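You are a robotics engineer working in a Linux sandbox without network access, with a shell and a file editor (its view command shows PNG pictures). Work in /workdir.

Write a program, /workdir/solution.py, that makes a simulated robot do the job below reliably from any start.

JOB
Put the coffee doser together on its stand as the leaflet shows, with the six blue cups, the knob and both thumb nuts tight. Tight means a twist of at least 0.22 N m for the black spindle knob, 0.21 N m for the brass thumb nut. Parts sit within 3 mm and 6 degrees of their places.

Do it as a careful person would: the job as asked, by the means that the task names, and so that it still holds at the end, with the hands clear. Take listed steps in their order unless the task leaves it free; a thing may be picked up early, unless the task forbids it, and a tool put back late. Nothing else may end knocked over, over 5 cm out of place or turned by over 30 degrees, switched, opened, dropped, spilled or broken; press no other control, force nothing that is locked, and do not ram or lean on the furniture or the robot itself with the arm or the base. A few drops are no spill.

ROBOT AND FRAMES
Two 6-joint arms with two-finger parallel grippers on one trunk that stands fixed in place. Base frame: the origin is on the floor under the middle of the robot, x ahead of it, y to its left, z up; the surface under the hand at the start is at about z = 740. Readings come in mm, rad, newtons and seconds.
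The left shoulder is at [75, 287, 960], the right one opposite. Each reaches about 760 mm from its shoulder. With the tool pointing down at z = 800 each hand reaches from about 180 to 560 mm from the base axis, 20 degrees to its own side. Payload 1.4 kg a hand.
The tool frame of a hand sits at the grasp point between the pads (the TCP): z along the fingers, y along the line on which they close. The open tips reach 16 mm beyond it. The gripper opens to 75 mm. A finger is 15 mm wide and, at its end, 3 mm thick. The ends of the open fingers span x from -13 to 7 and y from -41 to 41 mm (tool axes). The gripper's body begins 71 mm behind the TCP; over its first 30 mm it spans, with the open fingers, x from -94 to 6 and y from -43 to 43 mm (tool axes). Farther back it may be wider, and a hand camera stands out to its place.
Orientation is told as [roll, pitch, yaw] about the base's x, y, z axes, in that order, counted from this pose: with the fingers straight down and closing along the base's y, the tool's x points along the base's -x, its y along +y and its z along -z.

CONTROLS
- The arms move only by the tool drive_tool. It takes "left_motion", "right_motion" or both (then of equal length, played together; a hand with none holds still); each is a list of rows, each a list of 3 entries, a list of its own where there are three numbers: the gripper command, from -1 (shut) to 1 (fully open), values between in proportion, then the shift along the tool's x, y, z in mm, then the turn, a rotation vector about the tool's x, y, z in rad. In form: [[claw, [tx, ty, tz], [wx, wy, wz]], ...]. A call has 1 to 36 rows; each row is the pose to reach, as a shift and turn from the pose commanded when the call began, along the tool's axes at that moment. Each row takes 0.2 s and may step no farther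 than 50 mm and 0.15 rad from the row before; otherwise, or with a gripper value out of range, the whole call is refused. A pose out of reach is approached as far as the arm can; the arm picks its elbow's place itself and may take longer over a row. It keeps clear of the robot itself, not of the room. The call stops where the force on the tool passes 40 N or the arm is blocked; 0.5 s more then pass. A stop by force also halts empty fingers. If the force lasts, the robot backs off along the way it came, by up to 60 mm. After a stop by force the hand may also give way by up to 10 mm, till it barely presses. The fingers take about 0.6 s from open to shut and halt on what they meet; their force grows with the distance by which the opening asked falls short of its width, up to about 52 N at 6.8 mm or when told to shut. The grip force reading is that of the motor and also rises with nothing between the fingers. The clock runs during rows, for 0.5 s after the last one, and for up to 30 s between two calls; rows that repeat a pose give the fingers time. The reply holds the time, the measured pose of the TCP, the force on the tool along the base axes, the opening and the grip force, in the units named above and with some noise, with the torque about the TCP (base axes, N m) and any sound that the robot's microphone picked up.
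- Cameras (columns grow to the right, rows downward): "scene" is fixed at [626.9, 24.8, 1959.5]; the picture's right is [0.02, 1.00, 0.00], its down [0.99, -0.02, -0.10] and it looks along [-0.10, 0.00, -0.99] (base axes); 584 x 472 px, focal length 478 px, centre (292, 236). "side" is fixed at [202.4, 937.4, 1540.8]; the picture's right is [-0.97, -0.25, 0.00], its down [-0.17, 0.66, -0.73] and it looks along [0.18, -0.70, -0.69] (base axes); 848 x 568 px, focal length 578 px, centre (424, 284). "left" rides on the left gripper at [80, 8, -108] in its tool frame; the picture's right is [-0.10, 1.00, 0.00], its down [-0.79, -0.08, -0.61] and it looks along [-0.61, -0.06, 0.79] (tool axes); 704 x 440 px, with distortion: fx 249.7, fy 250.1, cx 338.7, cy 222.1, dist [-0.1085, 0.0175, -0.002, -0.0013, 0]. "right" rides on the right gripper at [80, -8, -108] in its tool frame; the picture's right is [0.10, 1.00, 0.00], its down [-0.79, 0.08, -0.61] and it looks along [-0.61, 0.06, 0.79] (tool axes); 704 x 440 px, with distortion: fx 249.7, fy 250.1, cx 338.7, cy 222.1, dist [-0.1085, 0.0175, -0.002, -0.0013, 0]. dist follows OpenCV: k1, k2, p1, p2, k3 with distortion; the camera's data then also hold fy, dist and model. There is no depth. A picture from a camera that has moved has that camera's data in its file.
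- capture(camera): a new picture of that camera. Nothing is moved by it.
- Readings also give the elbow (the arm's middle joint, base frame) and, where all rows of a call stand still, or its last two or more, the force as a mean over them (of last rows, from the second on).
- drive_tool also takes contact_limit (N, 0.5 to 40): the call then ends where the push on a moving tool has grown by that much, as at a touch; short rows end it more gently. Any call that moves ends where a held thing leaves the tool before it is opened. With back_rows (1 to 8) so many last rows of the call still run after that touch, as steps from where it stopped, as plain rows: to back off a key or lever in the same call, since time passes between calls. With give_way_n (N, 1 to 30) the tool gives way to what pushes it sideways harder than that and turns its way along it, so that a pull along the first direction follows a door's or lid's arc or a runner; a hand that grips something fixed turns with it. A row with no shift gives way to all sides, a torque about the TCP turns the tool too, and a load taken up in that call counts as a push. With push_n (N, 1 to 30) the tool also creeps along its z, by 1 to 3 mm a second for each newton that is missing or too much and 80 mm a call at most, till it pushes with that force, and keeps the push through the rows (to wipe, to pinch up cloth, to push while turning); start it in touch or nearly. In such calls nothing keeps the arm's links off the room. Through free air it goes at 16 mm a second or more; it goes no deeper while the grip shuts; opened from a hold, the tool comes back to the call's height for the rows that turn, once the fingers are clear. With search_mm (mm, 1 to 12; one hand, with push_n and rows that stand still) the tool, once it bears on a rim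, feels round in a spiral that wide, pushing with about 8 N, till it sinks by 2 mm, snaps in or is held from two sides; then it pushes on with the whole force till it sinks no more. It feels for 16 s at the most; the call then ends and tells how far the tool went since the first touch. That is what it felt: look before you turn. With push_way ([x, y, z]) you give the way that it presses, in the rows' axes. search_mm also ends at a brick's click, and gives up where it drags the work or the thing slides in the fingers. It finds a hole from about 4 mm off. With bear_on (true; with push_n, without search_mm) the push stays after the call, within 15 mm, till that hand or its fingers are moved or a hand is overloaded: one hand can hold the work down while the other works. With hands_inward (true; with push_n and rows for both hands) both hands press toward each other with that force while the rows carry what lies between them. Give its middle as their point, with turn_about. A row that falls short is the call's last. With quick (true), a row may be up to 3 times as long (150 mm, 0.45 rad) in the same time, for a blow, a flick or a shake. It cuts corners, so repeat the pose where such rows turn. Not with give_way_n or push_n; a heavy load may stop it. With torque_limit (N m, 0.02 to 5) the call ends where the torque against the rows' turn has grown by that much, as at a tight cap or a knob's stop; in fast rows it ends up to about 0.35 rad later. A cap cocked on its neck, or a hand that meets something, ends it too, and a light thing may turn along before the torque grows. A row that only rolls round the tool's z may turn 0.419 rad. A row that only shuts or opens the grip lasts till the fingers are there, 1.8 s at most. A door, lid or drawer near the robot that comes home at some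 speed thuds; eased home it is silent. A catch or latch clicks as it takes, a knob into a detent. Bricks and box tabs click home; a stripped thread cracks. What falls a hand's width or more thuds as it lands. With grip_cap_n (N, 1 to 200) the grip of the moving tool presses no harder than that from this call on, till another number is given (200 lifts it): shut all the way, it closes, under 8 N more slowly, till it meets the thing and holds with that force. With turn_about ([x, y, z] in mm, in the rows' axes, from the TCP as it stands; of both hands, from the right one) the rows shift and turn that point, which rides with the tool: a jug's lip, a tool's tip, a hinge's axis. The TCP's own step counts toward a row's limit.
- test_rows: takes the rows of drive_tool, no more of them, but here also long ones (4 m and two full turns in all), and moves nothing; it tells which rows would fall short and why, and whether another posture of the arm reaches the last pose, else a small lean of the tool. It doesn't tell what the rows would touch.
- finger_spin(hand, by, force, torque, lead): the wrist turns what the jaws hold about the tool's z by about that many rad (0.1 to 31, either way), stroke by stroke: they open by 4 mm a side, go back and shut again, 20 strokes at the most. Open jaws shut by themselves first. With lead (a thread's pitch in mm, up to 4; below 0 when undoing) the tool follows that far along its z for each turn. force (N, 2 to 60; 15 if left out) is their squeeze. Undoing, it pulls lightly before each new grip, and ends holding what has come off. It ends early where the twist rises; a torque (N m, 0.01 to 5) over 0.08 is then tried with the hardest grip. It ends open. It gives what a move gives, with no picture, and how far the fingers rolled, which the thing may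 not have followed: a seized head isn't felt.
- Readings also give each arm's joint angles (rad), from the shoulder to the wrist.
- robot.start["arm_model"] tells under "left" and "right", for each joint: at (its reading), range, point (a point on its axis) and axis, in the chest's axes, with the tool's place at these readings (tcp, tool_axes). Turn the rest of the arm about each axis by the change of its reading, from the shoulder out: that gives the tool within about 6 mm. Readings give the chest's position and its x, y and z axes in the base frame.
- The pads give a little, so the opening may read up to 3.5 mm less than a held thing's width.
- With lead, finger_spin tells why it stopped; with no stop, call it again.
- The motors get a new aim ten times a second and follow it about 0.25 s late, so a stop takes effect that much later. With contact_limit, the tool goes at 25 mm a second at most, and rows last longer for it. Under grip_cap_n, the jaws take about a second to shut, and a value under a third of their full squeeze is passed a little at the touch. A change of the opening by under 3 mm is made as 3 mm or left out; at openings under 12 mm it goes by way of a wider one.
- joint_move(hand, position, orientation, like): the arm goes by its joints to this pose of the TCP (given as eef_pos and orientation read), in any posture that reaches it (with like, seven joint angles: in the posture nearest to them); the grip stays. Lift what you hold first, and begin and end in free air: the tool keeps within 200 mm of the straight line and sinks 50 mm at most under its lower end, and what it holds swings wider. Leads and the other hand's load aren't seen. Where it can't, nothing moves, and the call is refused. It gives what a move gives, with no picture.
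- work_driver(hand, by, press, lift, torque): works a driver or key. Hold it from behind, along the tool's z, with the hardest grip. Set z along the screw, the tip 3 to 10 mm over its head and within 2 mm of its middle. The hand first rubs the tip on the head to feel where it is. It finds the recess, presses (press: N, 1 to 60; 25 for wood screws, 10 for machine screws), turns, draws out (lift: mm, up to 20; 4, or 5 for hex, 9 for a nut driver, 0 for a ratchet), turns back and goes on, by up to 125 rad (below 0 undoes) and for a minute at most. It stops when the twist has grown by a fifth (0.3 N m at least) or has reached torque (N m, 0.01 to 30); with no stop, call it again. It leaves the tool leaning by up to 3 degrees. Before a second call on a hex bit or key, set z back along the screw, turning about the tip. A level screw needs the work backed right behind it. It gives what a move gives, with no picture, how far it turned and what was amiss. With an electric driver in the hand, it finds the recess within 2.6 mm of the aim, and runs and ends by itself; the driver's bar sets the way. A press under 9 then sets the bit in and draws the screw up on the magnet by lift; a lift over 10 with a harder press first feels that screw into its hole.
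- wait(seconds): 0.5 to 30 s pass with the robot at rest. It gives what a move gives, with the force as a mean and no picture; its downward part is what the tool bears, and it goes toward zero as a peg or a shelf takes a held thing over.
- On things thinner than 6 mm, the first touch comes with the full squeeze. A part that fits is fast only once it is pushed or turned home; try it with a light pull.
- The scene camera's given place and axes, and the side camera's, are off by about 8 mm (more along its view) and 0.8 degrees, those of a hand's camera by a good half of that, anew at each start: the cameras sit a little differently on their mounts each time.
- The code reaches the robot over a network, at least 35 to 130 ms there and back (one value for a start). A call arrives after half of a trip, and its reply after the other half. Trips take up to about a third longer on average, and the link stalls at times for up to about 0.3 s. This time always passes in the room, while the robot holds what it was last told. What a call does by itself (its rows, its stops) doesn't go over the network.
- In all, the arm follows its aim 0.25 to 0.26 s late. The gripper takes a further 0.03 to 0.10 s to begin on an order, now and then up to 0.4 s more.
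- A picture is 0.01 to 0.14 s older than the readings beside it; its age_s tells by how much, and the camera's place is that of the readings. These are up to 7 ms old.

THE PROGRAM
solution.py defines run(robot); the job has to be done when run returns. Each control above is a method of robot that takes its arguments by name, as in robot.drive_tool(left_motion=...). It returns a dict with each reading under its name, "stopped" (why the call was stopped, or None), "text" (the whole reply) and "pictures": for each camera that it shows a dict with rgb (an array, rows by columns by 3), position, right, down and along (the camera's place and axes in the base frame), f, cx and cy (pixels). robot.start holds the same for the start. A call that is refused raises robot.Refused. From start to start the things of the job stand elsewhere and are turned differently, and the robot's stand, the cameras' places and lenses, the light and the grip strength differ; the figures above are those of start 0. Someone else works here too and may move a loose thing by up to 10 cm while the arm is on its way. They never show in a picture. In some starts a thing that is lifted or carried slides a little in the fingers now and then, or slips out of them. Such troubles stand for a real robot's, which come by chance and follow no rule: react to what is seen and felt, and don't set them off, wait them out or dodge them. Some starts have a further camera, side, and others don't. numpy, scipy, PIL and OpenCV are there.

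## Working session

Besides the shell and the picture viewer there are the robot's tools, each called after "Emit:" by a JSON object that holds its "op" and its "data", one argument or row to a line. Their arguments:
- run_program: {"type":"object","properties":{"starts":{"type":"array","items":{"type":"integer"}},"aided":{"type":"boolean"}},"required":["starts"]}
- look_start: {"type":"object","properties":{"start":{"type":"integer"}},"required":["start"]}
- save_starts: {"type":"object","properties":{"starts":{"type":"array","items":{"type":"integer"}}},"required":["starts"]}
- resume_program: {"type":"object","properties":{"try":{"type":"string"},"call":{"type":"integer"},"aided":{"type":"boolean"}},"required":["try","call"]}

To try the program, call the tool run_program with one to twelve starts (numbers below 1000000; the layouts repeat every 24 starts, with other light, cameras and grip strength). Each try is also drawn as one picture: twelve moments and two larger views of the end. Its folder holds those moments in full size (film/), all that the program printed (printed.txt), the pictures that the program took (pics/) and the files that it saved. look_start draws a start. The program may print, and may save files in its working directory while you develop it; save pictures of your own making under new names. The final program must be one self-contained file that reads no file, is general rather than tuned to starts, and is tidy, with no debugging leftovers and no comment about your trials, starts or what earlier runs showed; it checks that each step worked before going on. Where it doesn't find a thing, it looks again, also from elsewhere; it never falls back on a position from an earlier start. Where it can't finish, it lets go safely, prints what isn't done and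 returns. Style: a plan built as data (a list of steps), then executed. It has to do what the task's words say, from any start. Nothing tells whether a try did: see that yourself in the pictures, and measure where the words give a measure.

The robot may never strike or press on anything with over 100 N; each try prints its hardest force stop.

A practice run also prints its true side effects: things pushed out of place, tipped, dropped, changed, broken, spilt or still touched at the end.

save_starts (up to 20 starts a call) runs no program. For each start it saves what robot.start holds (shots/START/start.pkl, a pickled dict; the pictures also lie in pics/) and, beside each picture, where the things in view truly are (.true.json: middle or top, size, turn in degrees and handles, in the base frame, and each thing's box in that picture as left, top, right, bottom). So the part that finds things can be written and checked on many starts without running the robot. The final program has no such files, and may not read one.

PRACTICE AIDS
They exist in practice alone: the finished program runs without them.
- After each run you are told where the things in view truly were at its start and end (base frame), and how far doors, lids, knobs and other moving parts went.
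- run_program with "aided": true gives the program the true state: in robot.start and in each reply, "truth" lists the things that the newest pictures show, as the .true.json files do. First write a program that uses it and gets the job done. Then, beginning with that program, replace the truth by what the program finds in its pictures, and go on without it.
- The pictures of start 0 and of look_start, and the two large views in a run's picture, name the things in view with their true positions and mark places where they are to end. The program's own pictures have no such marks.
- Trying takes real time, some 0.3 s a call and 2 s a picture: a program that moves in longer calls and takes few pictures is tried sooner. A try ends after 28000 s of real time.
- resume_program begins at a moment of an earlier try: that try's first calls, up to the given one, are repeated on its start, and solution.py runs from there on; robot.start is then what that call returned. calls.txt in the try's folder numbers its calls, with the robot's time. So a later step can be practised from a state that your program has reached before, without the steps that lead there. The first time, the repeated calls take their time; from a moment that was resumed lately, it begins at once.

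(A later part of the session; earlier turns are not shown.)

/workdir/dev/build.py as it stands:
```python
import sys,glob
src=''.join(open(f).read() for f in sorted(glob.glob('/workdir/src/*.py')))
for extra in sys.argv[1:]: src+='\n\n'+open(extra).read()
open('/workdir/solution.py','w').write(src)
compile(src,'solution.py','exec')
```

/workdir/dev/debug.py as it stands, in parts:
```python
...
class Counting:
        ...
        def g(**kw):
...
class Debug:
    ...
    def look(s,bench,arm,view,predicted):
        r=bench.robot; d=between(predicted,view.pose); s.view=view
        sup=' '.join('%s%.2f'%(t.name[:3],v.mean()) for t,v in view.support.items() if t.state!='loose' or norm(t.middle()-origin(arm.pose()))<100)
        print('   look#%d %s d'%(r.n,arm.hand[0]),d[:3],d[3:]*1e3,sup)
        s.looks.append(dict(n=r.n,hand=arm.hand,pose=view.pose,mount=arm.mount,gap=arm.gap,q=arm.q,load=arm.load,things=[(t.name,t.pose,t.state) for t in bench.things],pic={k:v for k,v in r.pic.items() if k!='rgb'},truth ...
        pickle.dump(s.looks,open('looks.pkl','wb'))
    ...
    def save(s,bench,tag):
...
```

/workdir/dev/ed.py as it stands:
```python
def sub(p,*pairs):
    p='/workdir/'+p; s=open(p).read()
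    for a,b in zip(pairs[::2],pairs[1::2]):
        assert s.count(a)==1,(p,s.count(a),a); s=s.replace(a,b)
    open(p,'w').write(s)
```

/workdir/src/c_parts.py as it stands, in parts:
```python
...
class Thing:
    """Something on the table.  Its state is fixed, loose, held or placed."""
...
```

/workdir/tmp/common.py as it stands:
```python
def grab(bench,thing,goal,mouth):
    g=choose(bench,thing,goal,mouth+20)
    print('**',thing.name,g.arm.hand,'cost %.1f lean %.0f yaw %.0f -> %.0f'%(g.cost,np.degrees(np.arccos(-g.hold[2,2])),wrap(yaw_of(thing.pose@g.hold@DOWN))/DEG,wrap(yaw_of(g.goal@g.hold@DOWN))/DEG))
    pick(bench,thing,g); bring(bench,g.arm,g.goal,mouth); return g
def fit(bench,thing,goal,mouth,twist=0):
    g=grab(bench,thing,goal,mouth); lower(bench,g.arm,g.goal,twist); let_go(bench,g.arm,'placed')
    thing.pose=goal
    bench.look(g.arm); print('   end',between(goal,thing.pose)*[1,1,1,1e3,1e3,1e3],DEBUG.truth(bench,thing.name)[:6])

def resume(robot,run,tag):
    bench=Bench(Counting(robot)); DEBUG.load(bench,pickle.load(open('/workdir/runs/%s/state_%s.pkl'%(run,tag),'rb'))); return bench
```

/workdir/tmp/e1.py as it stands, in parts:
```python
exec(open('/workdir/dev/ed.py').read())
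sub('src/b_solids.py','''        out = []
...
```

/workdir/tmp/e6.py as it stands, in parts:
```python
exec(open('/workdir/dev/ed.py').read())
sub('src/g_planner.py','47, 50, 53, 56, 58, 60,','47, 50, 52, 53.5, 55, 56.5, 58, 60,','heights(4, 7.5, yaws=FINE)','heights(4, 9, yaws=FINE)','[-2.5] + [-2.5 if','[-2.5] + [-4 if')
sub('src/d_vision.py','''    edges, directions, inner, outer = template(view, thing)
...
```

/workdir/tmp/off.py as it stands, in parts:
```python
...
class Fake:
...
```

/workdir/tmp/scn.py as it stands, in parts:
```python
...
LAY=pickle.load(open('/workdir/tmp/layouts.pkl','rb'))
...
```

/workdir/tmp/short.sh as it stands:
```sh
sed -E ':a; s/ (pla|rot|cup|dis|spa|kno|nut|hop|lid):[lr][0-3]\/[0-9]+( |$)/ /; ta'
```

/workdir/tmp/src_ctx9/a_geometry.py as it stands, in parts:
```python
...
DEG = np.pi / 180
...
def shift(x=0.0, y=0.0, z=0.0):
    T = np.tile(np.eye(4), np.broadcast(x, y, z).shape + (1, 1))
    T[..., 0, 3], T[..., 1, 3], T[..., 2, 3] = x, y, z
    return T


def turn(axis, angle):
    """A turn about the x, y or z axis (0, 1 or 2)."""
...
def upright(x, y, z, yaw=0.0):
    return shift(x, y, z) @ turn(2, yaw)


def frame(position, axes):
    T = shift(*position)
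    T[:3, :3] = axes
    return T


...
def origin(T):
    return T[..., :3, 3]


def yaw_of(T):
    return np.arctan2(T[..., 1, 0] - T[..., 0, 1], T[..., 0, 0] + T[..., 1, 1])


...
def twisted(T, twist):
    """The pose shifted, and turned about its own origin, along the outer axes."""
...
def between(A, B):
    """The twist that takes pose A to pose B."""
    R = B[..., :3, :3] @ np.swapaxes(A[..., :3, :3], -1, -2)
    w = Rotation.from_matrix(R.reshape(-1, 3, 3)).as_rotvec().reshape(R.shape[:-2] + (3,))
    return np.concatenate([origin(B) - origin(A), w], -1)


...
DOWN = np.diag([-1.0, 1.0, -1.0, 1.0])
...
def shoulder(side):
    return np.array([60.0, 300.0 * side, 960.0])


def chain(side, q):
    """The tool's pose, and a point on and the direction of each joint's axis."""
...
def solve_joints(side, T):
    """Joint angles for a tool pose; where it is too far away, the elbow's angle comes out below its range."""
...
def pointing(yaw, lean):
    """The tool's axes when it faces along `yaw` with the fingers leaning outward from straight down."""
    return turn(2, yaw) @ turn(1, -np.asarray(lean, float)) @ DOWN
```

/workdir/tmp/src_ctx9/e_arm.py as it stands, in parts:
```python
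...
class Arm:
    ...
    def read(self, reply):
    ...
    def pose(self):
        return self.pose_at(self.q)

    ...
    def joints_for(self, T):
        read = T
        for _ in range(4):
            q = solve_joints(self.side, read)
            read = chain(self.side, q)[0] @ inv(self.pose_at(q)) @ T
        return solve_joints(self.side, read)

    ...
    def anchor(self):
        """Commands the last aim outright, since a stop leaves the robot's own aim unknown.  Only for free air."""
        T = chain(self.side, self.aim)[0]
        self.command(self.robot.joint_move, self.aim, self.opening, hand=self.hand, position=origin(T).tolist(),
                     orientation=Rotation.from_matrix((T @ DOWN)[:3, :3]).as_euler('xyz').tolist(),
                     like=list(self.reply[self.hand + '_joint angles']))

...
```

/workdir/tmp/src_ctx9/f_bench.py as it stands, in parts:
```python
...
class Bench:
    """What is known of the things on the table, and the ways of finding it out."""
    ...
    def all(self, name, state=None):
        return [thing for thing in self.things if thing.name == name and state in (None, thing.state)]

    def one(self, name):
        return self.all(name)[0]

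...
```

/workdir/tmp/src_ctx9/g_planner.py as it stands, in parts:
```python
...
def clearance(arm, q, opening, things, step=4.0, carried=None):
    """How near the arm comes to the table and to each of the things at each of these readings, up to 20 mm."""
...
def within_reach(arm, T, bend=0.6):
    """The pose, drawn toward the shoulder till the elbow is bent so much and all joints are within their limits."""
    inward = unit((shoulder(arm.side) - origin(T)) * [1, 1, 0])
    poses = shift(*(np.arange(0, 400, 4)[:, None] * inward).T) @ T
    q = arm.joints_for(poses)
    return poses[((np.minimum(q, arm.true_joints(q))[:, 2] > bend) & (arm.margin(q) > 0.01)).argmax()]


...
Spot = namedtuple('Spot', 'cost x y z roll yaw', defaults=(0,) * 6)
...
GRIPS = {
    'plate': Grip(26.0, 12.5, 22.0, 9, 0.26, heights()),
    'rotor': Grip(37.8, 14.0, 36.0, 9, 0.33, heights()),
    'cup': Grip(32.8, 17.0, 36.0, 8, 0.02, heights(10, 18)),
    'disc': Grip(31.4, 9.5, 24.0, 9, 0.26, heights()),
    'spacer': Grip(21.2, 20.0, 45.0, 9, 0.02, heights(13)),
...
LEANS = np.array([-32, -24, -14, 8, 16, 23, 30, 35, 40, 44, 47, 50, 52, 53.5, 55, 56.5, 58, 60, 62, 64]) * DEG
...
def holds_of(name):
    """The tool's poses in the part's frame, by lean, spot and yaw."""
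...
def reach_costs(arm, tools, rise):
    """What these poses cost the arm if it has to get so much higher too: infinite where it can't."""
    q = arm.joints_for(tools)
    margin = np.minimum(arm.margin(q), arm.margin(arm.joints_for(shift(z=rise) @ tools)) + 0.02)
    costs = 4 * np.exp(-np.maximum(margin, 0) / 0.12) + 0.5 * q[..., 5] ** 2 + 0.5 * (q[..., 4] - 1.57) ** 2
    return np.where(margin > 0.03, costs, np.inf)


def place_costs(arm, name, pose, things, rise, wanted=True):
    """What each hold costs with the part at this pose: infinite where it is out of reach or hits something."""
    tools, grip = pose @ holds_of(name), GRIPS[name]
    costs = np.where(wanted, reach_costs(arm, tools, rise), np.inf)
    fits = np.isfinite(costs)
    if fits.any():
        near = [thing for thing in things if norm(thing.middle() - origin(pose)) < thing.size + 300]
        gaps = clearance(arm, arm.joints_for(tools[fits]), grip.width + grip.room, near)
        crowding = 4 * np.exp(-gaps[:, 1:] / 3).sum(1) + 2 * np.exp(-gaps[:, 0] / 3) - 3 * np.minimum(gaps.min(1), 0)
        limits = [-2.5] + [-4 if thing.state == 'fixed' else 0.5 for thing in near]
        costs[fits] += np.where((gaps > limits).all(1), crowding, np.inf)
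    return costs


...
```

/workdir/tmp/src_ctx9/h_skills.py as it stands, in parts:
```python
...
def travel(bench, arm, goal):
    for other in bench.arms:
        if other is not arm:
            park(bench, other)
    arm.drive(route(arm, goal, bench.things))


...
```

```bash
cd /workdir; cat > tmp/e2.py <<'EOF'
exec(open('/workdir/dev/ed.py').read())
sub('src/g_planner.py','''        limits = [-2.5] + [-4 if thing.state == 'fixed' else 0.5 for thing in near]
        costs[fits] += np.where((gaps > limits).all(1), crowding, np.inf)
''','''        costs[fits] += np.where((gaps > [-2.5] + [0.5] * len(near)).all(1), crowding, np.inf)
''')
EOF
python3 tmp/e2.py; cat tmp/scn.py; for e in -0.08 -0.04 0 0.04 0.08; do python3 tmp/p5.py $e "[18]" | sh tmp/short.sh; done
```

```text
exec(open('/workdir/tmp/off.py').read())
import io,contextlib
LAY=pickle.load(open('/workdir/tmp/layouts.pkl','rb'))
def scenes(parked=True,shots=True):
    if parked:
      for d in sorted(glob.glob('/workdir/runs/019_*')+glob.glob('/workdir/runs/0[3-9]?_*')):
        s=int(d.split('start')[1]); f=sorted(glob.glob(d+'/pics/*_scene.png'))
        if len(f)<2: continue
        f=f[1]; j=json.load(open(f[:-4]+'.json')); v=View({**j,'rgb':np.array(Image.open(f).convert('RGB'))}); v.table_colour=v.measure_table(()); yield s,v
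    if shots:
      for s in range(44):
        v=View(pickle.load(open(f'/workdir/shots/{s}/start.pkl','rb'))['pictures']['scene']); v.table_colour=v.measure_table(()); yield s,v
def aligned(s,v):
    th=[Thing(n,p) for n,p in LAY[s%24]]
    use=[t for t in th if t.name not in('leaflet','holder','hopper')]
    piv=shift(500,0,740)
    for k in range(2): v.pose=inv(lock_on(v,use,piv,spread(15/(1+k),15/(1+k),10,.005,.005,.012)))@v.pose
    adjust(v,use,{},spread(10,10,10,.01,.01,.01))
    return th
18 40s | !!knob no hand  [l110/47] bri:r15/54~16,54 [l110/52] [r90/56] !!lid no hand 
18 46s | !!knob no hand  [l110/44] bri:r14/52~16,40 [l110/50] [r90/53] lid:r18/62
18 61s kno:l11/47>(375,530) | [l110/40] bri:r12/54~12,41 [l110/44] [r90/50] lid:r8/60
18 61s kno:l11/47>(375,530) | [l110/40] bri:r12/54~12,41 [l110/44] [r90/50] lid:r8/60
18 58s kno:l11/47>(375,530) | [l110/40] bri:r12/54~12,41 [l110/44] [r90/50] lid:r8/60
```

```bash
cd /workdir; cat tmp/t3.py | head -20; cat > tmp/t4.py <<'EOF'
exec(open('/workdir/tmp/common.py').read())
def run(robot):
    bench=resume(robot,'038_start210','ready')
    for arm in bench.arms:
        arm.read(robot.start)
    for arm,yaw in ((bench.arms[0],-10),(bench.arms[1],10)):
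        goal=within_reach(arm,upright(*shoulder(arm.side),yaw*DEG)@shift(640,0,-40)@pointing(0,30*DEG),0.7)
        travel(bench,arm,goal); bench.look(arm)
        h=arm.hand
        def rd(r): return frame(r[h+'_eef_pos'],Rotation.from_euler('xyz',r[h+'_orientation']).as_matrix()@DOWN[:3,:3])
        cmd=chain(arm.side,arm.aim)[0]; way=turn(2,yaw*DEG)[:3,0]; tw=between(chain(arm.side,arm.q)[0],arm.pose())
        print(h,'twist',tw*[1,1,1,1e3,1e3,1e3])
        for k in range(12):
            row=[1.0,(cmd[:3,:3].T@way*4).tolist(),[0,0,0]]
            r=robot.drive_tool(**{h+'_motion':[row]*4}); cmd=shift(*4*way)@cmd
            T=rd(r)
            print(k,'cmd-read',np.round(between(T,cmd)*[1,1,1,1e3,1e3,1e3],1),'q3 cmd %.2f read %.2f true %.2f'%(solve_joints(arm.side,cmd)[2],solve_joints(arm.side,T)[2],solve_joints(arm.side,twisted(T,np.r_[0,0,0,tw[3:]]))[2]),r[h+'_joint angles'],'fk',np.round(origin(chain(arm.side,np.delete(r[h+'_joint angles'],2))[0])-origin(T),1),[l for l in r['text'].split('\n') if l and not l.startswith(('t:','left_','right_','chest'))])
        r=robot.drive_tool(**{h+'_motion':[[1.0,(cmd[:3,:3].T@way*-10*k).tolist(),[0,0,0]] for k in range(1,9)]})
        arm.read(r); arm.aim=arm.reading; arm.anchor()
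EOF
python3 dev/build.py dev/debug.py tmp/t4.py
```

```text
exec(open('/workdir/tmp/common.py').read())
def run(robot):
    bench=resume(robot,'028_start202','s17')
    for step in PLAN[-2:]:
        print(attempt(bench,step.action,step))
    attempt(bench,recover)
```

Emit:
{"op": "resume_program", "data": {
  "try": "038_start210",
  "call": 39,
  "aided": true
}}

```text
start 210: the program ran to its end; ended at 175 s after 34 calls; force stops 0; side effects: none; picture: runs/039_start210/film.png
truly, at the start (base frame, mm): white wear plate middle [631.0, 321.0, 751.0], turned -72.0 degrees; cup rotor middle [427.0, 256.0, 758.0], turned -83.0 degrees; blue dosing cup middle [420.0, -406.0, 762.0], turned 170.0 degrees; blue dosing cup middle [487.0, -319.0, 762.0], turned -3.0 degrees; blue dosing cup middle [372.0, -21.0, 762.0], turned -111.0 degrees; blue dosing cup middle [570.0, -407.0, 762.0], turned -73.0 degrees; blue dosing cup middle [349.0, -286.0, 762.0], turned -142.0 degrees; blue dosing cup middle [412.0, -118.0, 762.0], turned 15.0 degrees; gold top disc middle [529.0, 462.0, 752.0], turned -99.0 degrees; black spacer middle [403.0, 128.0, 762.0], turned -152.0 degrees; black spacer middle [441.0, 74.0, 762.0], turned -117.0 degrees; hopper bridge middle [588.0, -125.0, 746.0], turned 1.0 degrees; clear hopper middle [628.0, -235.0, 788.0], turned -90.0 degrees; hopper lid middle [784.0, -313.0, 755.0], turned -62.0 degrees; black spindle knob middle [702.0, 78.0, 751.0], turned 84.0 degrees; brass thumb nut middle [310.0, -21.0, 747.0], turned 166.0 degrees
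truly, at the end (base frame, mm): white wear plate middle [631.0, 321.0, 751.0], turned -72.0 degrees; cup rotor middle [427.0, 256.0, 758.0], turned -83.0 degrees; blue dosing cup middle [420.0, -406.0, 762.0], turned 170.0 degrees; blue dosing cup middle [487.0, -319.0, 762.0], turned -3.0 degrees; blue dosing cup middle [372.0, -21.0, 762.0], turned -111.0 degrees; blue dosing cup middle [570.0, -407.0, 762.0], turned -73.0 degrees; blue dosing cup middle [349.0, -286.0, 762.0], turned -142.0 degrees; blue dosing cup middle [412.0, -118.0, 762.0], turned 15.0 degrees; gold top disc middle [529.0, 462.0, 752.0], turned -99.0 degrees; black spacer middle [403.0, 128.0, 762.0], turned -152.0 degrees; black spacer middle [441.0, 74.0, 762.0], turned -117.0 degrees; hopper bridge middle [588.0, -125.0, 746.0], turned 1.0 degrees; clear hopper middle [628.0, -235.0, 788.0], turned -90.0 degrees; hopper lid middle [784.0, -313.0, 755.0], turned -62.0 degrees; black spindle knob middle [702.0, 78.0, 751.0], turned 84.0 degrees; brass thumb nut middle [310.0, -21.0, 747.0], turned 166.0 degrees
.916, 0.0, 0.764, 0.862, 1.587, 0.017] fk [-0.1 -0.3  0.6] ["right joints allow a turn about the tool's z of: [2.094, -2.094]"]
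3 cmd-read [-0.4  1.4 -4.7 -4.2 14.8  1.9] q3 cmd 0.69 read 0.72 true 0.40 [0.185, 0.941, 0.0, 0.724, 0.876, 1.587, 0.017] fk [ 0.2 -0.4 -0.4] ["right joints allow a turn about the tool's z of: [2.094, -2.094]"]
4 cmd-read [-0.2  1.4 -6.4 -4.2 14.8  1.9] q3 cmd 0.62 read 0.65 true 0.24 [0.185, 0.976, 0.0, 0.651, 0.915, 1.587, 0.017] fk [-0.  -0.4 -0.3] ["right joints allow a turn about the tool's z of: [2.094, -2.094]"]
5 cmd-read [ 0.7  1.6 -4.3 -4.   8.8  1.4] q3 cmd 0.54 read 0.58 true 0.24 [0.185, 1.018, 0.0, 0.578, 0.951, 1.587, 0.017] fk [ 0.2 -0.3 -0.4] ["right joints allow a turn about the tool's z of: [2.094, -2.094]"]
6 cmd-read [ 0.2  1.5 -5.3 -4.3 10.8  1.4] q3 cmd 0.42 read 0.47 true 0.24 [0.185, 1.073, 0.0, 0.466, 1.005, 1.587, 0.017] fk [ 0.2 -0.3  0.3] ["right joints allow a turn about the tool's z of: [2.094, -2.094]"]
7 cmd-read [ 0.7  1.6 -6.3 -5.2 15.7  1.4] q3 cmd 0.24 read 0.36 true 0.24 [0.185, 1.127, 0.0, 0.356, 1.056, 1.587, 0.017] fk [ 0.1 -0.3  0.6] ["right joints allow a turn about the tool's z of: [2.094, -2.094]"]
8 cmd-read [ 4.6  2.3 -6.3 -5.2 15.7  1.4] q3 cmd 0.24 read 0.36 true 0.24 [0.185, 1.127, 0.0, 0.356, 1.056, 1.587, 0.017] fk [ 0.  -0.3  0.6] ["right hand out of reach, approached as far as the arm can: row 1 (row 1: the arm can't take that pose from this posture; short by 6.0 mm and 0.0 rad)", "right joints allow a turn about the tool's z of: [2.094, -2.094]"]
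9 cmd-read [ 9.5  3.  -1.7 -3.2  3.9 -0.6] q3 cmd 0.24 read 0.34 true 0.24 [0.185, 1.154, 0.0, 0.318, 1.08, 1.587, 0.017] fk [ 0.2 -0.4  0.1] ["right hand out of reach, approached as far as the arm can: row 1 (row 1: the arm can't take that pose from this posture; short by 3.0 mm and 0.0 rad)", "right joints allow a turn about the tool's z of: [0.349, -0.524]"]
10 cmd-read [ 14.5   3.9   9.2   1.9 -16.6   0.5] q3 cmd 0.24 read 0.31 true 0.24 [0.185, 1.201, 0.0, 0.26, 1.112, 1.587, 0.017] fk [ 0.3 -0.4  0.1] ["right joints allow a turn about the tool's z of: [0.0, 0.0]"]
11 cmd-read [ 18.    4.5   9.1   1.6 -14.6   1.5] q3 cmd 0.24 read 0.32 true 0.24 [0.185, 1.201, 0.0, 0.26, 1.11, 1.587, 0.017] fk [ 0.4 -0.4  0.2] ["right hand out of reach, approached as far as the arm can: row 1 (row 1: the arm can't take that pose from this posture; short by 6.0 mm and 0.0 rad)", "right joints allow a turn about the tool's z of: [0.349, -0.524]"]
```

```bash
cd /workdir; cut -c1-330 runs/039_start210/printed.txt | sed 's/joints allow a turn about the tool.s z of//' | head -32
```

```text
   look#42 l d [-1.5 -1.3 -0.2] [-4.5  3.3 -2.2] sta0.72
left twist [  -1.8   -1.6    7.7   -2.9 -101.8   32.3]
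0 cmd-read [ 0.2 -1.5 -4.7  3.6 10.1 -5.7] q3 cmd 0.68 read 0.70 true 1.02 [0.171, 0.96, 0.0, 0.702, 1.047, 1.524, -0.037] fk [-0.   0.  -0.4] ["left : [2.094, -2.094]"]
1 cmd-read [-1.8 -1.2 -7.3  3.1 16.4 -6.5] q3 cmd 0.61 read 0.61 true 0.96 [0.171, 1.005, 0.0, 0.607, 1.091, 1.524, -0.037] fk [-0.2  0.  -0. ] ["left : [2.094, -2.094]"]
2 cmd-read [ 0.2 -1.8  1.9  0.2 -5.5 -5.7] q3 cmd 0.52 read 0.52 true 0.92 [0.171, 1.073, 0.0, 0.51, 1.143, 1.524, -0.037] fk [-0.1 -0.2 -0.5] ["left : [2.094, -2.094]"]
3 cmd-read [  7.   -2.9  22.3  -9.8 -60.7  -6.9] q3 cmd 0.38 read 0.37 true 0.87 [0.171, 1.173, 0.0, 0.382, 1.225, 1.524, -0.037] fk [-0.3 -0.1  0.2] ["left : [1.92, -2.094]"]
4 cmd-read [ -5.3  -1.1 -14.2  11.2  49.4  -6.1] q3 cmd 0.24 read 0.26 true 0.86 [0.169, 1.161, 0.0, 0.283, 1.223, 1.524, -0.037] fk [ 0.4  0.7 -0.3] ["left : [0.0, 0.0]"]
5 cmd-read [ -1.2  -1.8 -14.1  11.2  49.4  -6.1] q3 cmd 0.24 read 0.29 true 0.86 [0.169, 1.161, 0.0, 0.283, 1.225, 1.524, -0.037] fk [ 0.   0.7 -0.3] ["left hand out of reach, approached as far as the arm can: row 1 (row 1: the arm can't take that pose from this posture; short by 5.0 mm and 0.0 rad)", "left joints allow a turn a
6 cmd-read [  2.8  -2.5 -14.   11.2  49.4  -6.1] q3 cmd 0.24 read 0.31 true 0.87 [0.169, 1.161, 0.0, 0.284, 1.225, 1.524, -0.037] fk [ 0.   0.8 -0.5] ["left hand out of reach, approached as far as the arm can: row 1 (row 1: the arm can't take that pose from this posture; short by 4.0 mm and 0.0 rad)", "left joints allow a turn a
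7 cmd-read [ 9.6 -3.8 -5.2  5.9 25.  -6.1] q3 cmd 0.24 read 0.29 true 0.86 [0.169, 1.164, 0.0, 0.305, 1.222, 1.524, -0.037] fk [0.3 0.6 0.5] ["left hand out of reach, approached as far as the arm can: row 1 (row 1: the arm can't take that pose from this posture; short by 4.0 mm and 0.0 rad)", "left joints allow a turn about the 
8 cmd-read [15.9 -4.9 -2.7  4.7 10.9 -5.2] q3 cmd 0.24 read 0.24 true 0.86 [0.169, 1.168, 0.0, 0.307, 1.232, 1.524, -0.037] fk [-0.1  0.7 -0.4] ["left hand out of reach, approached as far as the arm can: row 1 (row 1: the arm can't take that pose from this posture; short by 4.0 mm and 0.0 rad)", "left joints allow a turn about t
9 cmd-read [ 13.9  -4.2 -11.2   9.1  47.8  -4.9] q3 cmd 0.24 read 0.29 true 0.86 [0.171, 1.169, 0.0, 0.276, 1.225, 1.524, -0.038] fk [-0.1 -0.1  0.4] ["left hand out of reach, approached as far as the arm can: row 2 (row 2: the arm can't take that pose from this posture; short by 4.0 mm and 0.0 rad)", "left joints allow a turn a
10 cmd-read [17.3 -5.  -7.6  8.4 44.9 -4.9] q3 cmd 0.24 read 0.30 true 0.86 [0.171, 1.176, 0.0, 0.278, 1.22, 1.524, -0.037] fk [-0.1 -0.3 -0.1] ["left : [0.0, 0.0]"]
11 cmd-read [24.8 -6.1 -3.   5.5 23.  -6.1] q3 cmd 0.24 read 0.24 true 0.86 [0.171, 1.183, 0.0, 0.278, 1.234, 1.524, -0.037] fk [-0.1 -0.1 -0.3] ["left hand out of reach, approached as far as the arm can: row 1 (row 1: the arm can't take that pose from this posture; short by 6.0 mm and 0.0 rad)", "left joints allow a turn about 
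   look#46 r d [-1.1 -1.3  0.3] [ 3.5  2.1 -4.9] sta0.68
right twist [ 5.4 -3.4 -7.   0.5 55.7  2.1]
0 cmd-read [ 0.1  1.7 -3.3 -3.2  8.9  1.9] q3 cmd 0.86 read 0.87 true 0.68 [0.185, 0.86, 0.0, 0.873, 0.813, 1.587, 0.017] fk [ 0.3 -0.3  0.2] ["right : [2.094, -2.094]"]
1 cmd-read [-1.4  1.7 -4.9 -3.9 12.9  1.9] q3 cmd 0.81 read 0.81 true 0.59 [0.185, 0.888, 0.0, 0.819, 0.836, 1.587, 0.017] fk [-0.4 -0.1 -0.2] ["right : [2.094, -2.094]"]
2 cmd-read [-1.1  1.5 -5.1 -3.9 12.9  1.9] q3 cmd 0.75 read 0.76 true 0.49 [0.185, 0.916, 0.0, 0.764, 0.862, 1.587, 0.017] fk [-0.1 -0.3  0.6] ["right : [2.094, -2.094]"]
3 cmd-read [-0.4  1.4 -4.7 -4.2 14.8  1.9] q3 cmd 0.69 read 0.72 true 0.40 [0.185, 0.941, 0.0, 0.724, 0.876, 1.587, 0.017] fk [ 0.2 -0.4 -0.4] ["right : [2.094, -2.094]"]
4 cmd-read [-0.2  1.4 -6.4 -4.2 14.8  1.9] q3 cmd 0.62 read 0.65 true 0.24 [0.185, 0.976, 0.0, 0.651, 0.915, 1.587, 0.017] fk [-0.  -0.4 -0.3] ["right : [2.094, -2.094]"]
5 cmd-read [ 0.7  1.6 -4.3 -4.   8.8  1.4] q3 cmd 0.54 read 0.58 true 0.24 [0.185, 1.018, 0.0, 0.578, 0.951, 1.587, 0.017] fk [ 0.2 -0.3 -0.4] ["right : [2.094, -2.094]"]
6 cmd-read [ 0.2  1.5 -5.3 -4.3 10.8  1.4] q3 cmd 0.42 read 0.47 true 0.24 [0.185, 1.073, 0.0, 0.466, 1.005, 1.587, 0.017] fk [ 0.2 -0.3  0.3] ["right : [2.094, -2.094]"]
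7 cmd-read [ 0.7  1.6 -6.3 -5.2 15.7  1.4] q3 cmd 0.24 read 0.36 true 0.24 [0.185, 1.127, 0.0, 0.356, 1.056, 1.587, 0.017] fk [ 0.1 -0.3  0.6] ["right : [2.094, -2.094]"]
8 cmd-read [ 4.6  2.3 -6.3 -5.2 15.7  1.4] q3 cmd 0.24 read 0.36 true 0.24 [0.185, 1.127, 0.0, 0.356, 1.056, 1.587, 0.017] fk [ 0.  -0.3  0.6] ["right hand out of reach, approached as far as the arm can: row 1 (row 1: the arm can't take that pose from this posture; short by 6.0 mm and 0.0 rad)", "right joints allow a turn about 
9 cmd-read [ 9.5  3.  -1.7 -3.2  3.9 -0.6] q3 cmd 0.24 read 0.34 true 0.24 [0.185, 1.154, 0.0, 0.318, 1.08, 1.587, 0.017] fk [ 0.2 -0.4  0.1] ["right hand out of reach, approached as far as the arm can: row 1 (row 1: the arm can't take that pose from this posture; short by 3.0 mm and 0.0 rad)", "right joints allow a turn about t
10 cmd-read [ 14.5   3.9   9.2   1.9 -16.6   0.5] q3 cmd 0.24 read 0.31 true 0.24 [0.185, 1.201, 0.0, 0.26, 1.112, 1.587, 0.017] fk [ 0.3 -0.4  0.1] ["right : [0.0, 0.0]"]
11 cmd-read [ 18.    4.5   9.1   1.6 -14.6   1.5] q3 cmd 0.24 read 0.32 true 0.24 [0.185, 1.201, 0.0, 0.26, 1.11, 1.587, 0.017] fk [ 0.4 -0.4  0.2] ["right hand out of reach, approached as far as the arm can: row 1 (row 1: the arm can't take that pose from this posture; short by 6.0 mm and 0.0 rad)", "right joints allow a turn a
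```

```bash
cd /workdir; cat tmp/q4.py; python3 tmp/q4.py 2>&1 | tail -50; (python3 tmp/p5.py -0.07 "[12,13,22,4,5,9]" | sh tmp/short.sh) & (python3 tmp/p5.py -0.1 "[12,13,22,4,5,9]" | sh tmp/short.sh > tmp/o2.txt); wait; echo; cat tmp/o2.txt
```

```text
exec(open('/workdir/tmp/off.py').read())
np.set_printoptions(precision=0,linewidth=200,suppress=True)
for f in sorted(glob.glob('runs/0[23]*/state_ready.pkl')):
    run=f.split('/')[1]
    try: b=load(run,'ready')
    except Exception as e: continue
    o=[]
    for arm in b.arms:
        T=upright(*shoulder(arm.side)[:2],0,-arm.side*0.4)@shift(660,0,765)@pointing(0,55*DEG); q=solve_joints(arm.side,T)
        e=between(T,arm.pose_at(q)); R=turn(2,-arm.side*0.4)[:3,:3]; o+= [np.r_[R.T@e[:3],R.T@e[3:]*1e3]]
    print(run,*o)
D=[]
for f in glob.glob('runs/028*/drives.pkl'):
    for d in pickle.load(open(f,'rb')):
        if d['n']<330 and d['wrench'] is None:
            s=SIDE[d['hand']]; e=between(chain(s,d['path'][-1])[0],chain(s,d['q'])[0]); D.append([norm(e[:3]),norm(e[3:])*1e3])
np.set_printoptions(precision=1); print(np.percentile(D,[50,75,90,95,99,100],axis=0).T)
023_start0 [-13.  -4.   8.   3. -42.  10.] [ -8.   4. -11. -65.  44.  31.]
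023_start1 [-8. -9. -3. 42.  9. 23.] [-13.  -8. -10.   5.  45.  33.]
023_start19 [ -4.  -3.   1.  59.  -2. -15.] [-7. -1. -0.  8. -8. 16.]
028_start194 [ -5. -24.  -1. -52.   2.  30.] [-23. -17.  -5.  14.  16. -11.]
028_start195 [ -1.   5.   3.  34. -20.  18.] [  4.   8.  -1.  19. -11.  -6.]
028_start196 [-12.   7.   7. -43. -37.  15.] [  5.  11. -10.  32.  39. -38.]
028_start197 [ 12.   2. -12. -37.  57.  -7.] [  3. -18.  -7. -18.  24.   3.]
028_start198 [-27.  20.  -8.  14.  24.  28.] [ -3.  24. -12. -12.  52.   1.]
028_start201 [  1.  -9.   1.  83.  -5. -43.] [ -5.  -9.  -8. -35.  30.  -2.]
028_start202 [-11.   3.  -6.  35.  21. -43.] [-10.   1. -11.   9.  41.  10.]
028_start204 [ -1. -18. -11.  -9.  48. -23.] [-22. -19.  -7. -11.  23. -26.]
028_start206 [ -1.   9.  -2.  51.   5. -38.] [ 5.  2. -3. -4.  5. 32.]
028_start211 [ -1.  -2.   1.  58.  -8. -20.] [ -4.  -3.  -1.   3. -10.  14.]
028_start212 [  4.  -1. -12. -24.  54.  50.] [ -5. -11.   3.  10. -24.  39.]
028_start214 [ -9.   1.   7. -25. -39.   6.] [  2.  -4. -14. -36.  64.  26.]
035_start212 [  4.  -1. -11. -24.  52.  49.] [ -6. -10.   2.  10. -21.  39.]
036_start202 [-12.   3.  -6.  35.  19. -43.] [-11.   1. -11.   9.  40.  11.]
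036_start210 [ -4.  -5.  15.   2. -84.  38.] [  4.  -9. -15.   2.  61.  13.]
036_start211 [ -1.  -2.   0.  58.  -7. -21.] [ -4.  -2.  -1.   4. -11.  17.]
036_start212 [  4.  -1.  -9. -24.  47.  49.] [ -5. -10.   2.   9. -19.  38.]
036_start216 [ -4.   4.   9.   5. -44.  19.] [  5.   4. -12. -63.  42.  38.]
036_start217 [-20.  27.   1.  41.   3.  28.] [  6.  27. -10.   7.  41.  33.]
038_start204 [ -1. -19. -12.  -9.  50. -22.] [-23. -19.  -8. -11.  25. -27.]
038_start210 [ -4.  -5.  16.   2. -84.  37.] [  4.  -9. -15.   3.  61.  12.]
038_start217 [-20.  27.   1.  41.   1.  27.] [  6.  27. -10.  12.  41.  32.]
038_start223 [ -6. -15. -10.  19.  47.  13.] [-16. -15. -14. -37.  58.  56.]
038_start224 [ -7.  22.   9.   9. -52.  -5.] [ 10.  21.   5.  38. -37.  -8.]
038_start227 [ 11.  14.  -6. -14.  31.  30.] [ 14.  -2.  -9.  30.  33. -13.]
038_start229 [  4.   7. -15. -28.  79.  -0.] [ -3.   1.   2.  16. -19. -33.]
038_start231 [ -3.  15.  -2.  -7.   1. -15.] [  6.   9.  -2. -16.   0.   5.]
038_start232 [-15.  -8.   4. -35. -32.  -3.] [-17.   2.   5. -18. -40.  48.]
038_start233 [  8.   8.   7. -36. -40.  13.] [ 13.   0.  -0.  41. -12. -31.]
038_start237 [-22.   0.  13.  40. -63. -21.] [ -9.  13.  -7.   6.  28. -16.]
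038_start239 [  8.  14.  -2. -31.  11.  31.] [ 12.   2.   2.   6. -15.  20.]
[[ 2.1  3.3  4.6  5.9  8.9 42.8]
 [ 6.1  9.3 12.6 15.3 21.8 33.1]]
12 45s | cup:l4/44 [l100/50] bri:r13/47~16,40 [l100/52] [r100/53] 
13 44s | cup:l4/44 [l100/50] bri:r13/44~16,40 [l100/53] [r100/53] lid:r4/56
22 85s hop:r1/35>(410,-520) | cup:r10/64 [l110/35] bri:l13/35~16,38 [l110/47] [l90/53] hop:r1/23>(375,-30) lid:r3/40>(340,-30) 
4 89s | [l130/23] bri:l8/23~4,37 [l120/30] [l120/44] lid:r1/23>(305,5) 
5 64s spa:l3/47>(620,530) | [l110/40] bri:r8/47~4,40 [l120/44] [r110/44] 
9 109s nut:l3/30>(340,530) | [l130/23] bri:l6/44~0,28 [l130/23] [l110/40] 

12 44s | cup:l4/52 [l100/52] bri:r14/52~16,40 [l100/55] [r100/55] 
13 43s | cup:l4/52 [l100/53] bri:r14/44~20,40 [l100/55] [r100/55] lid:r5/58
22 86s hop:r1/40>(445,-520) | cup:l4/55 cup:r11/64 [l110/40] bri:l13/40~16,39 [l110/47] [l90/55] hop:r2/23>(375,-30) lid:r3/40>(340,-30) 
4 88s | [l130/23] bri:l8/30~4,38 [l120/35] [l120/47] lid:r1/23>(305,5) 
5 62s spa:l3/50>(620,530) | [l110/44] bri:r9/52~4,40 [l100/40] [r110/47] 
9 108s nut:l3/30>(340,530) | [l130/23] bri:l6/44~0,28 [l130/23] [l110/44] 
```

```bash
cd /workdir; cat > tmp/d6.py <<'EOF'
exec(open('/workdir/tmp/scn.py').read())
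s=18; b=Bench(Fake(s)); b.things=[Thing('trunk',np.eye(4))]+[Thing(n,p) for n,p in LAY[s]]
part=b.one('knob'); arm=b.arms[0]; S=b.one('stand'); print(origin(S.pose),origin(part.pose),yaw_of(S.pose)/DEG)
g0=GRIPS['knob']; LEANS=np.arange(40,57,1.5)*DEG
for err in eval(sys.argv[1]):
  arm.pose_at=lambda q:twisted(chain(arm.side,q)[0],np.r_[0,0,0,turn(2,-0.4)[:3,:3]@[0,err,0]])
  for x in (0,-4,-8):
   for z in (9,12):
    GRIPS['knob']=g0._replace(spots=[Spot(0,x=x,z=z,yaw=y,roll=roll) for y in (0,2.5,5,7.5) for roll in (-20,-10,0,10,20)]); holds_of.cache_clear()
    H=holds_of('knob')[:,:,[32,33,34,35,0]]
    T=shift(*origin(part.pose))@H
    ok=np.isfinite(reach_costs(arm,T,25))
    q=arm.joints_for(T[ok]); g=clearance(arm,q,48,[S]); g[:,0]+=2
    o=[]
    for i in np.argsort(-g.min(1))[:3]:
        idx=np.argwhere(ok)[i]; sp=GRIPS['knob'].spots[idx[1]]
        o.append('lean %.0f yaw %.0f roll %d gap %.1f q3 %.2f'%(LEANS[idx[0]]/DEG,idx[2]*10-40+sp.yaw,sp.roll,g[i].min(),q[i,2]))
    print(err,x,z,' | '.join(o))
EOF
python3 tmp/d6.py "[0,-0.03]" > tmp/o1.txt & python3 tmp/d6.py "[-0.06,-0.09]" > tmp/o2.txt; wait; cat tmp/o1.txt tmp/o2.txt
```

```text
[568.24  55.45 740.  ] [702.  78. 740.] 0.13710057016894453
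0 0 9 lean 40 yaw 8 roll -20 gap 2.4 q3 0.51 | lean 46 yaw -30 roll 0 gap 1.9 q3 0.50 | lean 44 yaw -28 roll 10 gap 1.7 q3 0.52
0 0 12 lean 46 yaw -30 roll 0 gap 4.3 q3 0.50 | lean 44 yaw -28 roll 10 gap 4.0 q3 0.52 | lean 44 yaw -30 roll 10 gap 3.7 q3 0.54
0 -4 9 lean 44 yaw -28 roll 0 gap 3.0 q3 0.49 | lean 44 yaw -25 roll 0 gap 3.0 q3 0.51 | lean 40 yaw 8 roll -20 gap 2.7 q3 0.60
0 -4 12 lean 40 yaw 8 roll -20 gap 4.9 q3 0.60 | lean 44 yaw -28 roll 0 gap 4.4 q3 0.49 | lean 43 yaw -30 roll 10 gap 4.1 q3 0.50
0 -8 9 lean 40 yaw 8 roll -20 gap 2.7 q3 0.67 | lean 40 yaw 5 roll -20 gap 2.3 q3 0.66 | lean 44 yaw -32 roll 0 gap 2.0 q3 0.53
0 -8 12 lean 40 yaw 8 roll -20 gap 4.8 q3 0.67 | lean 43 yaw -25 roll 10 gap 3.0 q3 0.56 | lean 43 yaw -40 roll 10 gap 2.8 q3 0.58
-0.03 0 9 lean 46 yaw -28 roll 10 gap 0.8 q3 0.51 | lean 48 yaw -25 roll 10 gap 0.5 q3 0.62 | lean 46 yaw -25 roll 10 gap 0.4 q3 0.48
-0.03 0 12 lean 46 yaw -28 roll 10 gap 2.9 q3 0.50 | lean 46 yaw -30 roll 10 gap 2.6 q3 0.52 | lean 46 yaw -32 roll 10 gap 2.5 q3 0.53
-0.03 -4 9 lean 46 yaw -25 roll 0 gap 0.3 q3 0.50 | lean 42 yaw 8 roll -20 gap -0.7 q3 0.57 | lean 42 yaw 5 roll -20 gap -0.7 q3 0.56
-0.03 -4 12 lean 42 yaw 8 roll -20 gap 2.3 q3 0.57 | lean 42 yaw 5 roll -20 gap 2.3 q3 0.55 | lean 46 yaw -25 roll 10 gap 2.3 q3 0.58
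-0.03 -8 9 lean 40 yaw 8 roll -20 gap 2.7 q3 0.54 | lean 40 yaw 5 roll -20 gap 2.3 q3 0.52 | lean 44 yaw -25 roll 10 gap 0.2 q3 0.55
-0.03 -8 12 lean 40 yaw 8 roll -20 gap 4.8 q3 0.54 | lean 44 yaw -40 roll 10 gap 2.4 q3 0.56 | lean 42 yaw 8 roll -20 gap 2.3 q3 0.64
[568.24  55.45 740.  ] [702.  78. 740.] 0.13710057016894453
-0.06 0 9 lean 48 yaw -28 roll 10 gap -0.0 q3 0.49 | lean 49 yaw -25 roll 10 gap -0.6 q3 0.60 | lean 49 yaw -28 roll 10 gap -0.6 q3 0.62
-0.06 0 12 lean 48 yaw -30 roll 10 gap 1.6 q3 0.50 | lean 48 yaw -32 roll 10 gap 1.4 q3 0.50 | lean 48 yaw -35 roll 10 gap 1.4 q3 0.50
-0.06 -4 9 lean 48 yaw -25 roll 10 gap -1.7 q3 0.57 | lean 48 yaw -28 roll 10 gap -1.7 q3 0.59 | lean 48 yaw -30 roll 10 gap -1.7 q3 0.60
-0.06 -4 12 lean 48 yaw -25 roll 10 gap 1.3 q3 0.57 | lean 48 yaw -28 roll 10 gap 1.3 q3 0.59 | lean 48 yaw -30 roll 10 gap 1.3 q3 0.60
-0.06 -8 9 lean 42 yaw 8 roll -20 gap -0.7 q3 0.50 | lean 49 yaw -25 roll -20 gap -0.7 q3 0.51 | lean 46 yaw -25 roll 10 gap -0.7 q3 0.53
-0.06 -8 12 lean 46 yaw -40 roll 10 gap 1.6 q3 0.53 | lean 46 yaw -38 roll 10 gap 1.2 q3 0.55 | lean 46 yaw -25 roll 10 gap 1.1 q3 0.53
-0.09 0 9 lean 50 yaw -25 roll 10 gap -1.7 q3 0.59 | lean 50 yaw -28 roll 10 gap -1.7 q3 0.61 | lean 50 yaw -30 roll 10 gap -1.7 q3 0.61
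-0.09 0 12 lean 50 yaw -25 roll 10 gap 0.2 q3 0.59 | lean 50 yaw -28 roll 10 gap -0.3 q3 0.60 | lean 50 yaw -30 roll 10 gap -0.6 q3 0.61
-0.09 -4 9 lean 52 yaw -25 roll 0 gap -2.4 q3 0.70 | lean 50 yaw -22 roll -10 gap -2.6 q3 0.56 | lean 49 yaw -22 roll 10 gap -2.6 q3 0.53
-0.09 -4 12 lean 49 yaw -25 roll 10 gap 0.3 q3 0.56 | lean 49 yaw -28 roll 10 gap 0.3 q3 0.57 | lean 49 yaw -30 roll 10 gap 0.3 q3 0.58
-0.09 -8 9 lean 48 yaw -25 roll 10 gap -1.7 q3 0.52 | lean 48 yaw -28 roll 10 gap -1.7 q3 0.54 | lean 48 yaw -30 roll 10 gap -1.7 q3 0.55
-0.09 -8 12 lean 48 yaw -40 roll 10 gap 0.6 q3 0.49 | lean 48 yaw -38 roll 10 gap 0.4 q3 0.52 | lean 48 yaw -25 roll 10 gap 0.1 q3 0.51
```

```bash
cd /workdir; python3 - <<'EOF'
from PIL import Image
import glob
a=Image.open('/workdir/runs/038_start210/film/02_197s.png'); print(a.size)
ims=[Image.open(f).convert('RGB') for f in sorted(glob.glob('/workdir/runs/038_start210/film/0[345]*.png'))]
s=Image.open('/workdir/runs/038_start210/pics/000_side.png'); print(s.size)
s.resize((1696,1136),Image.LANCZOS).save('/workdir/tmp/a.png')
EOF
```

```text
(640, 400)
(848, 568)
```

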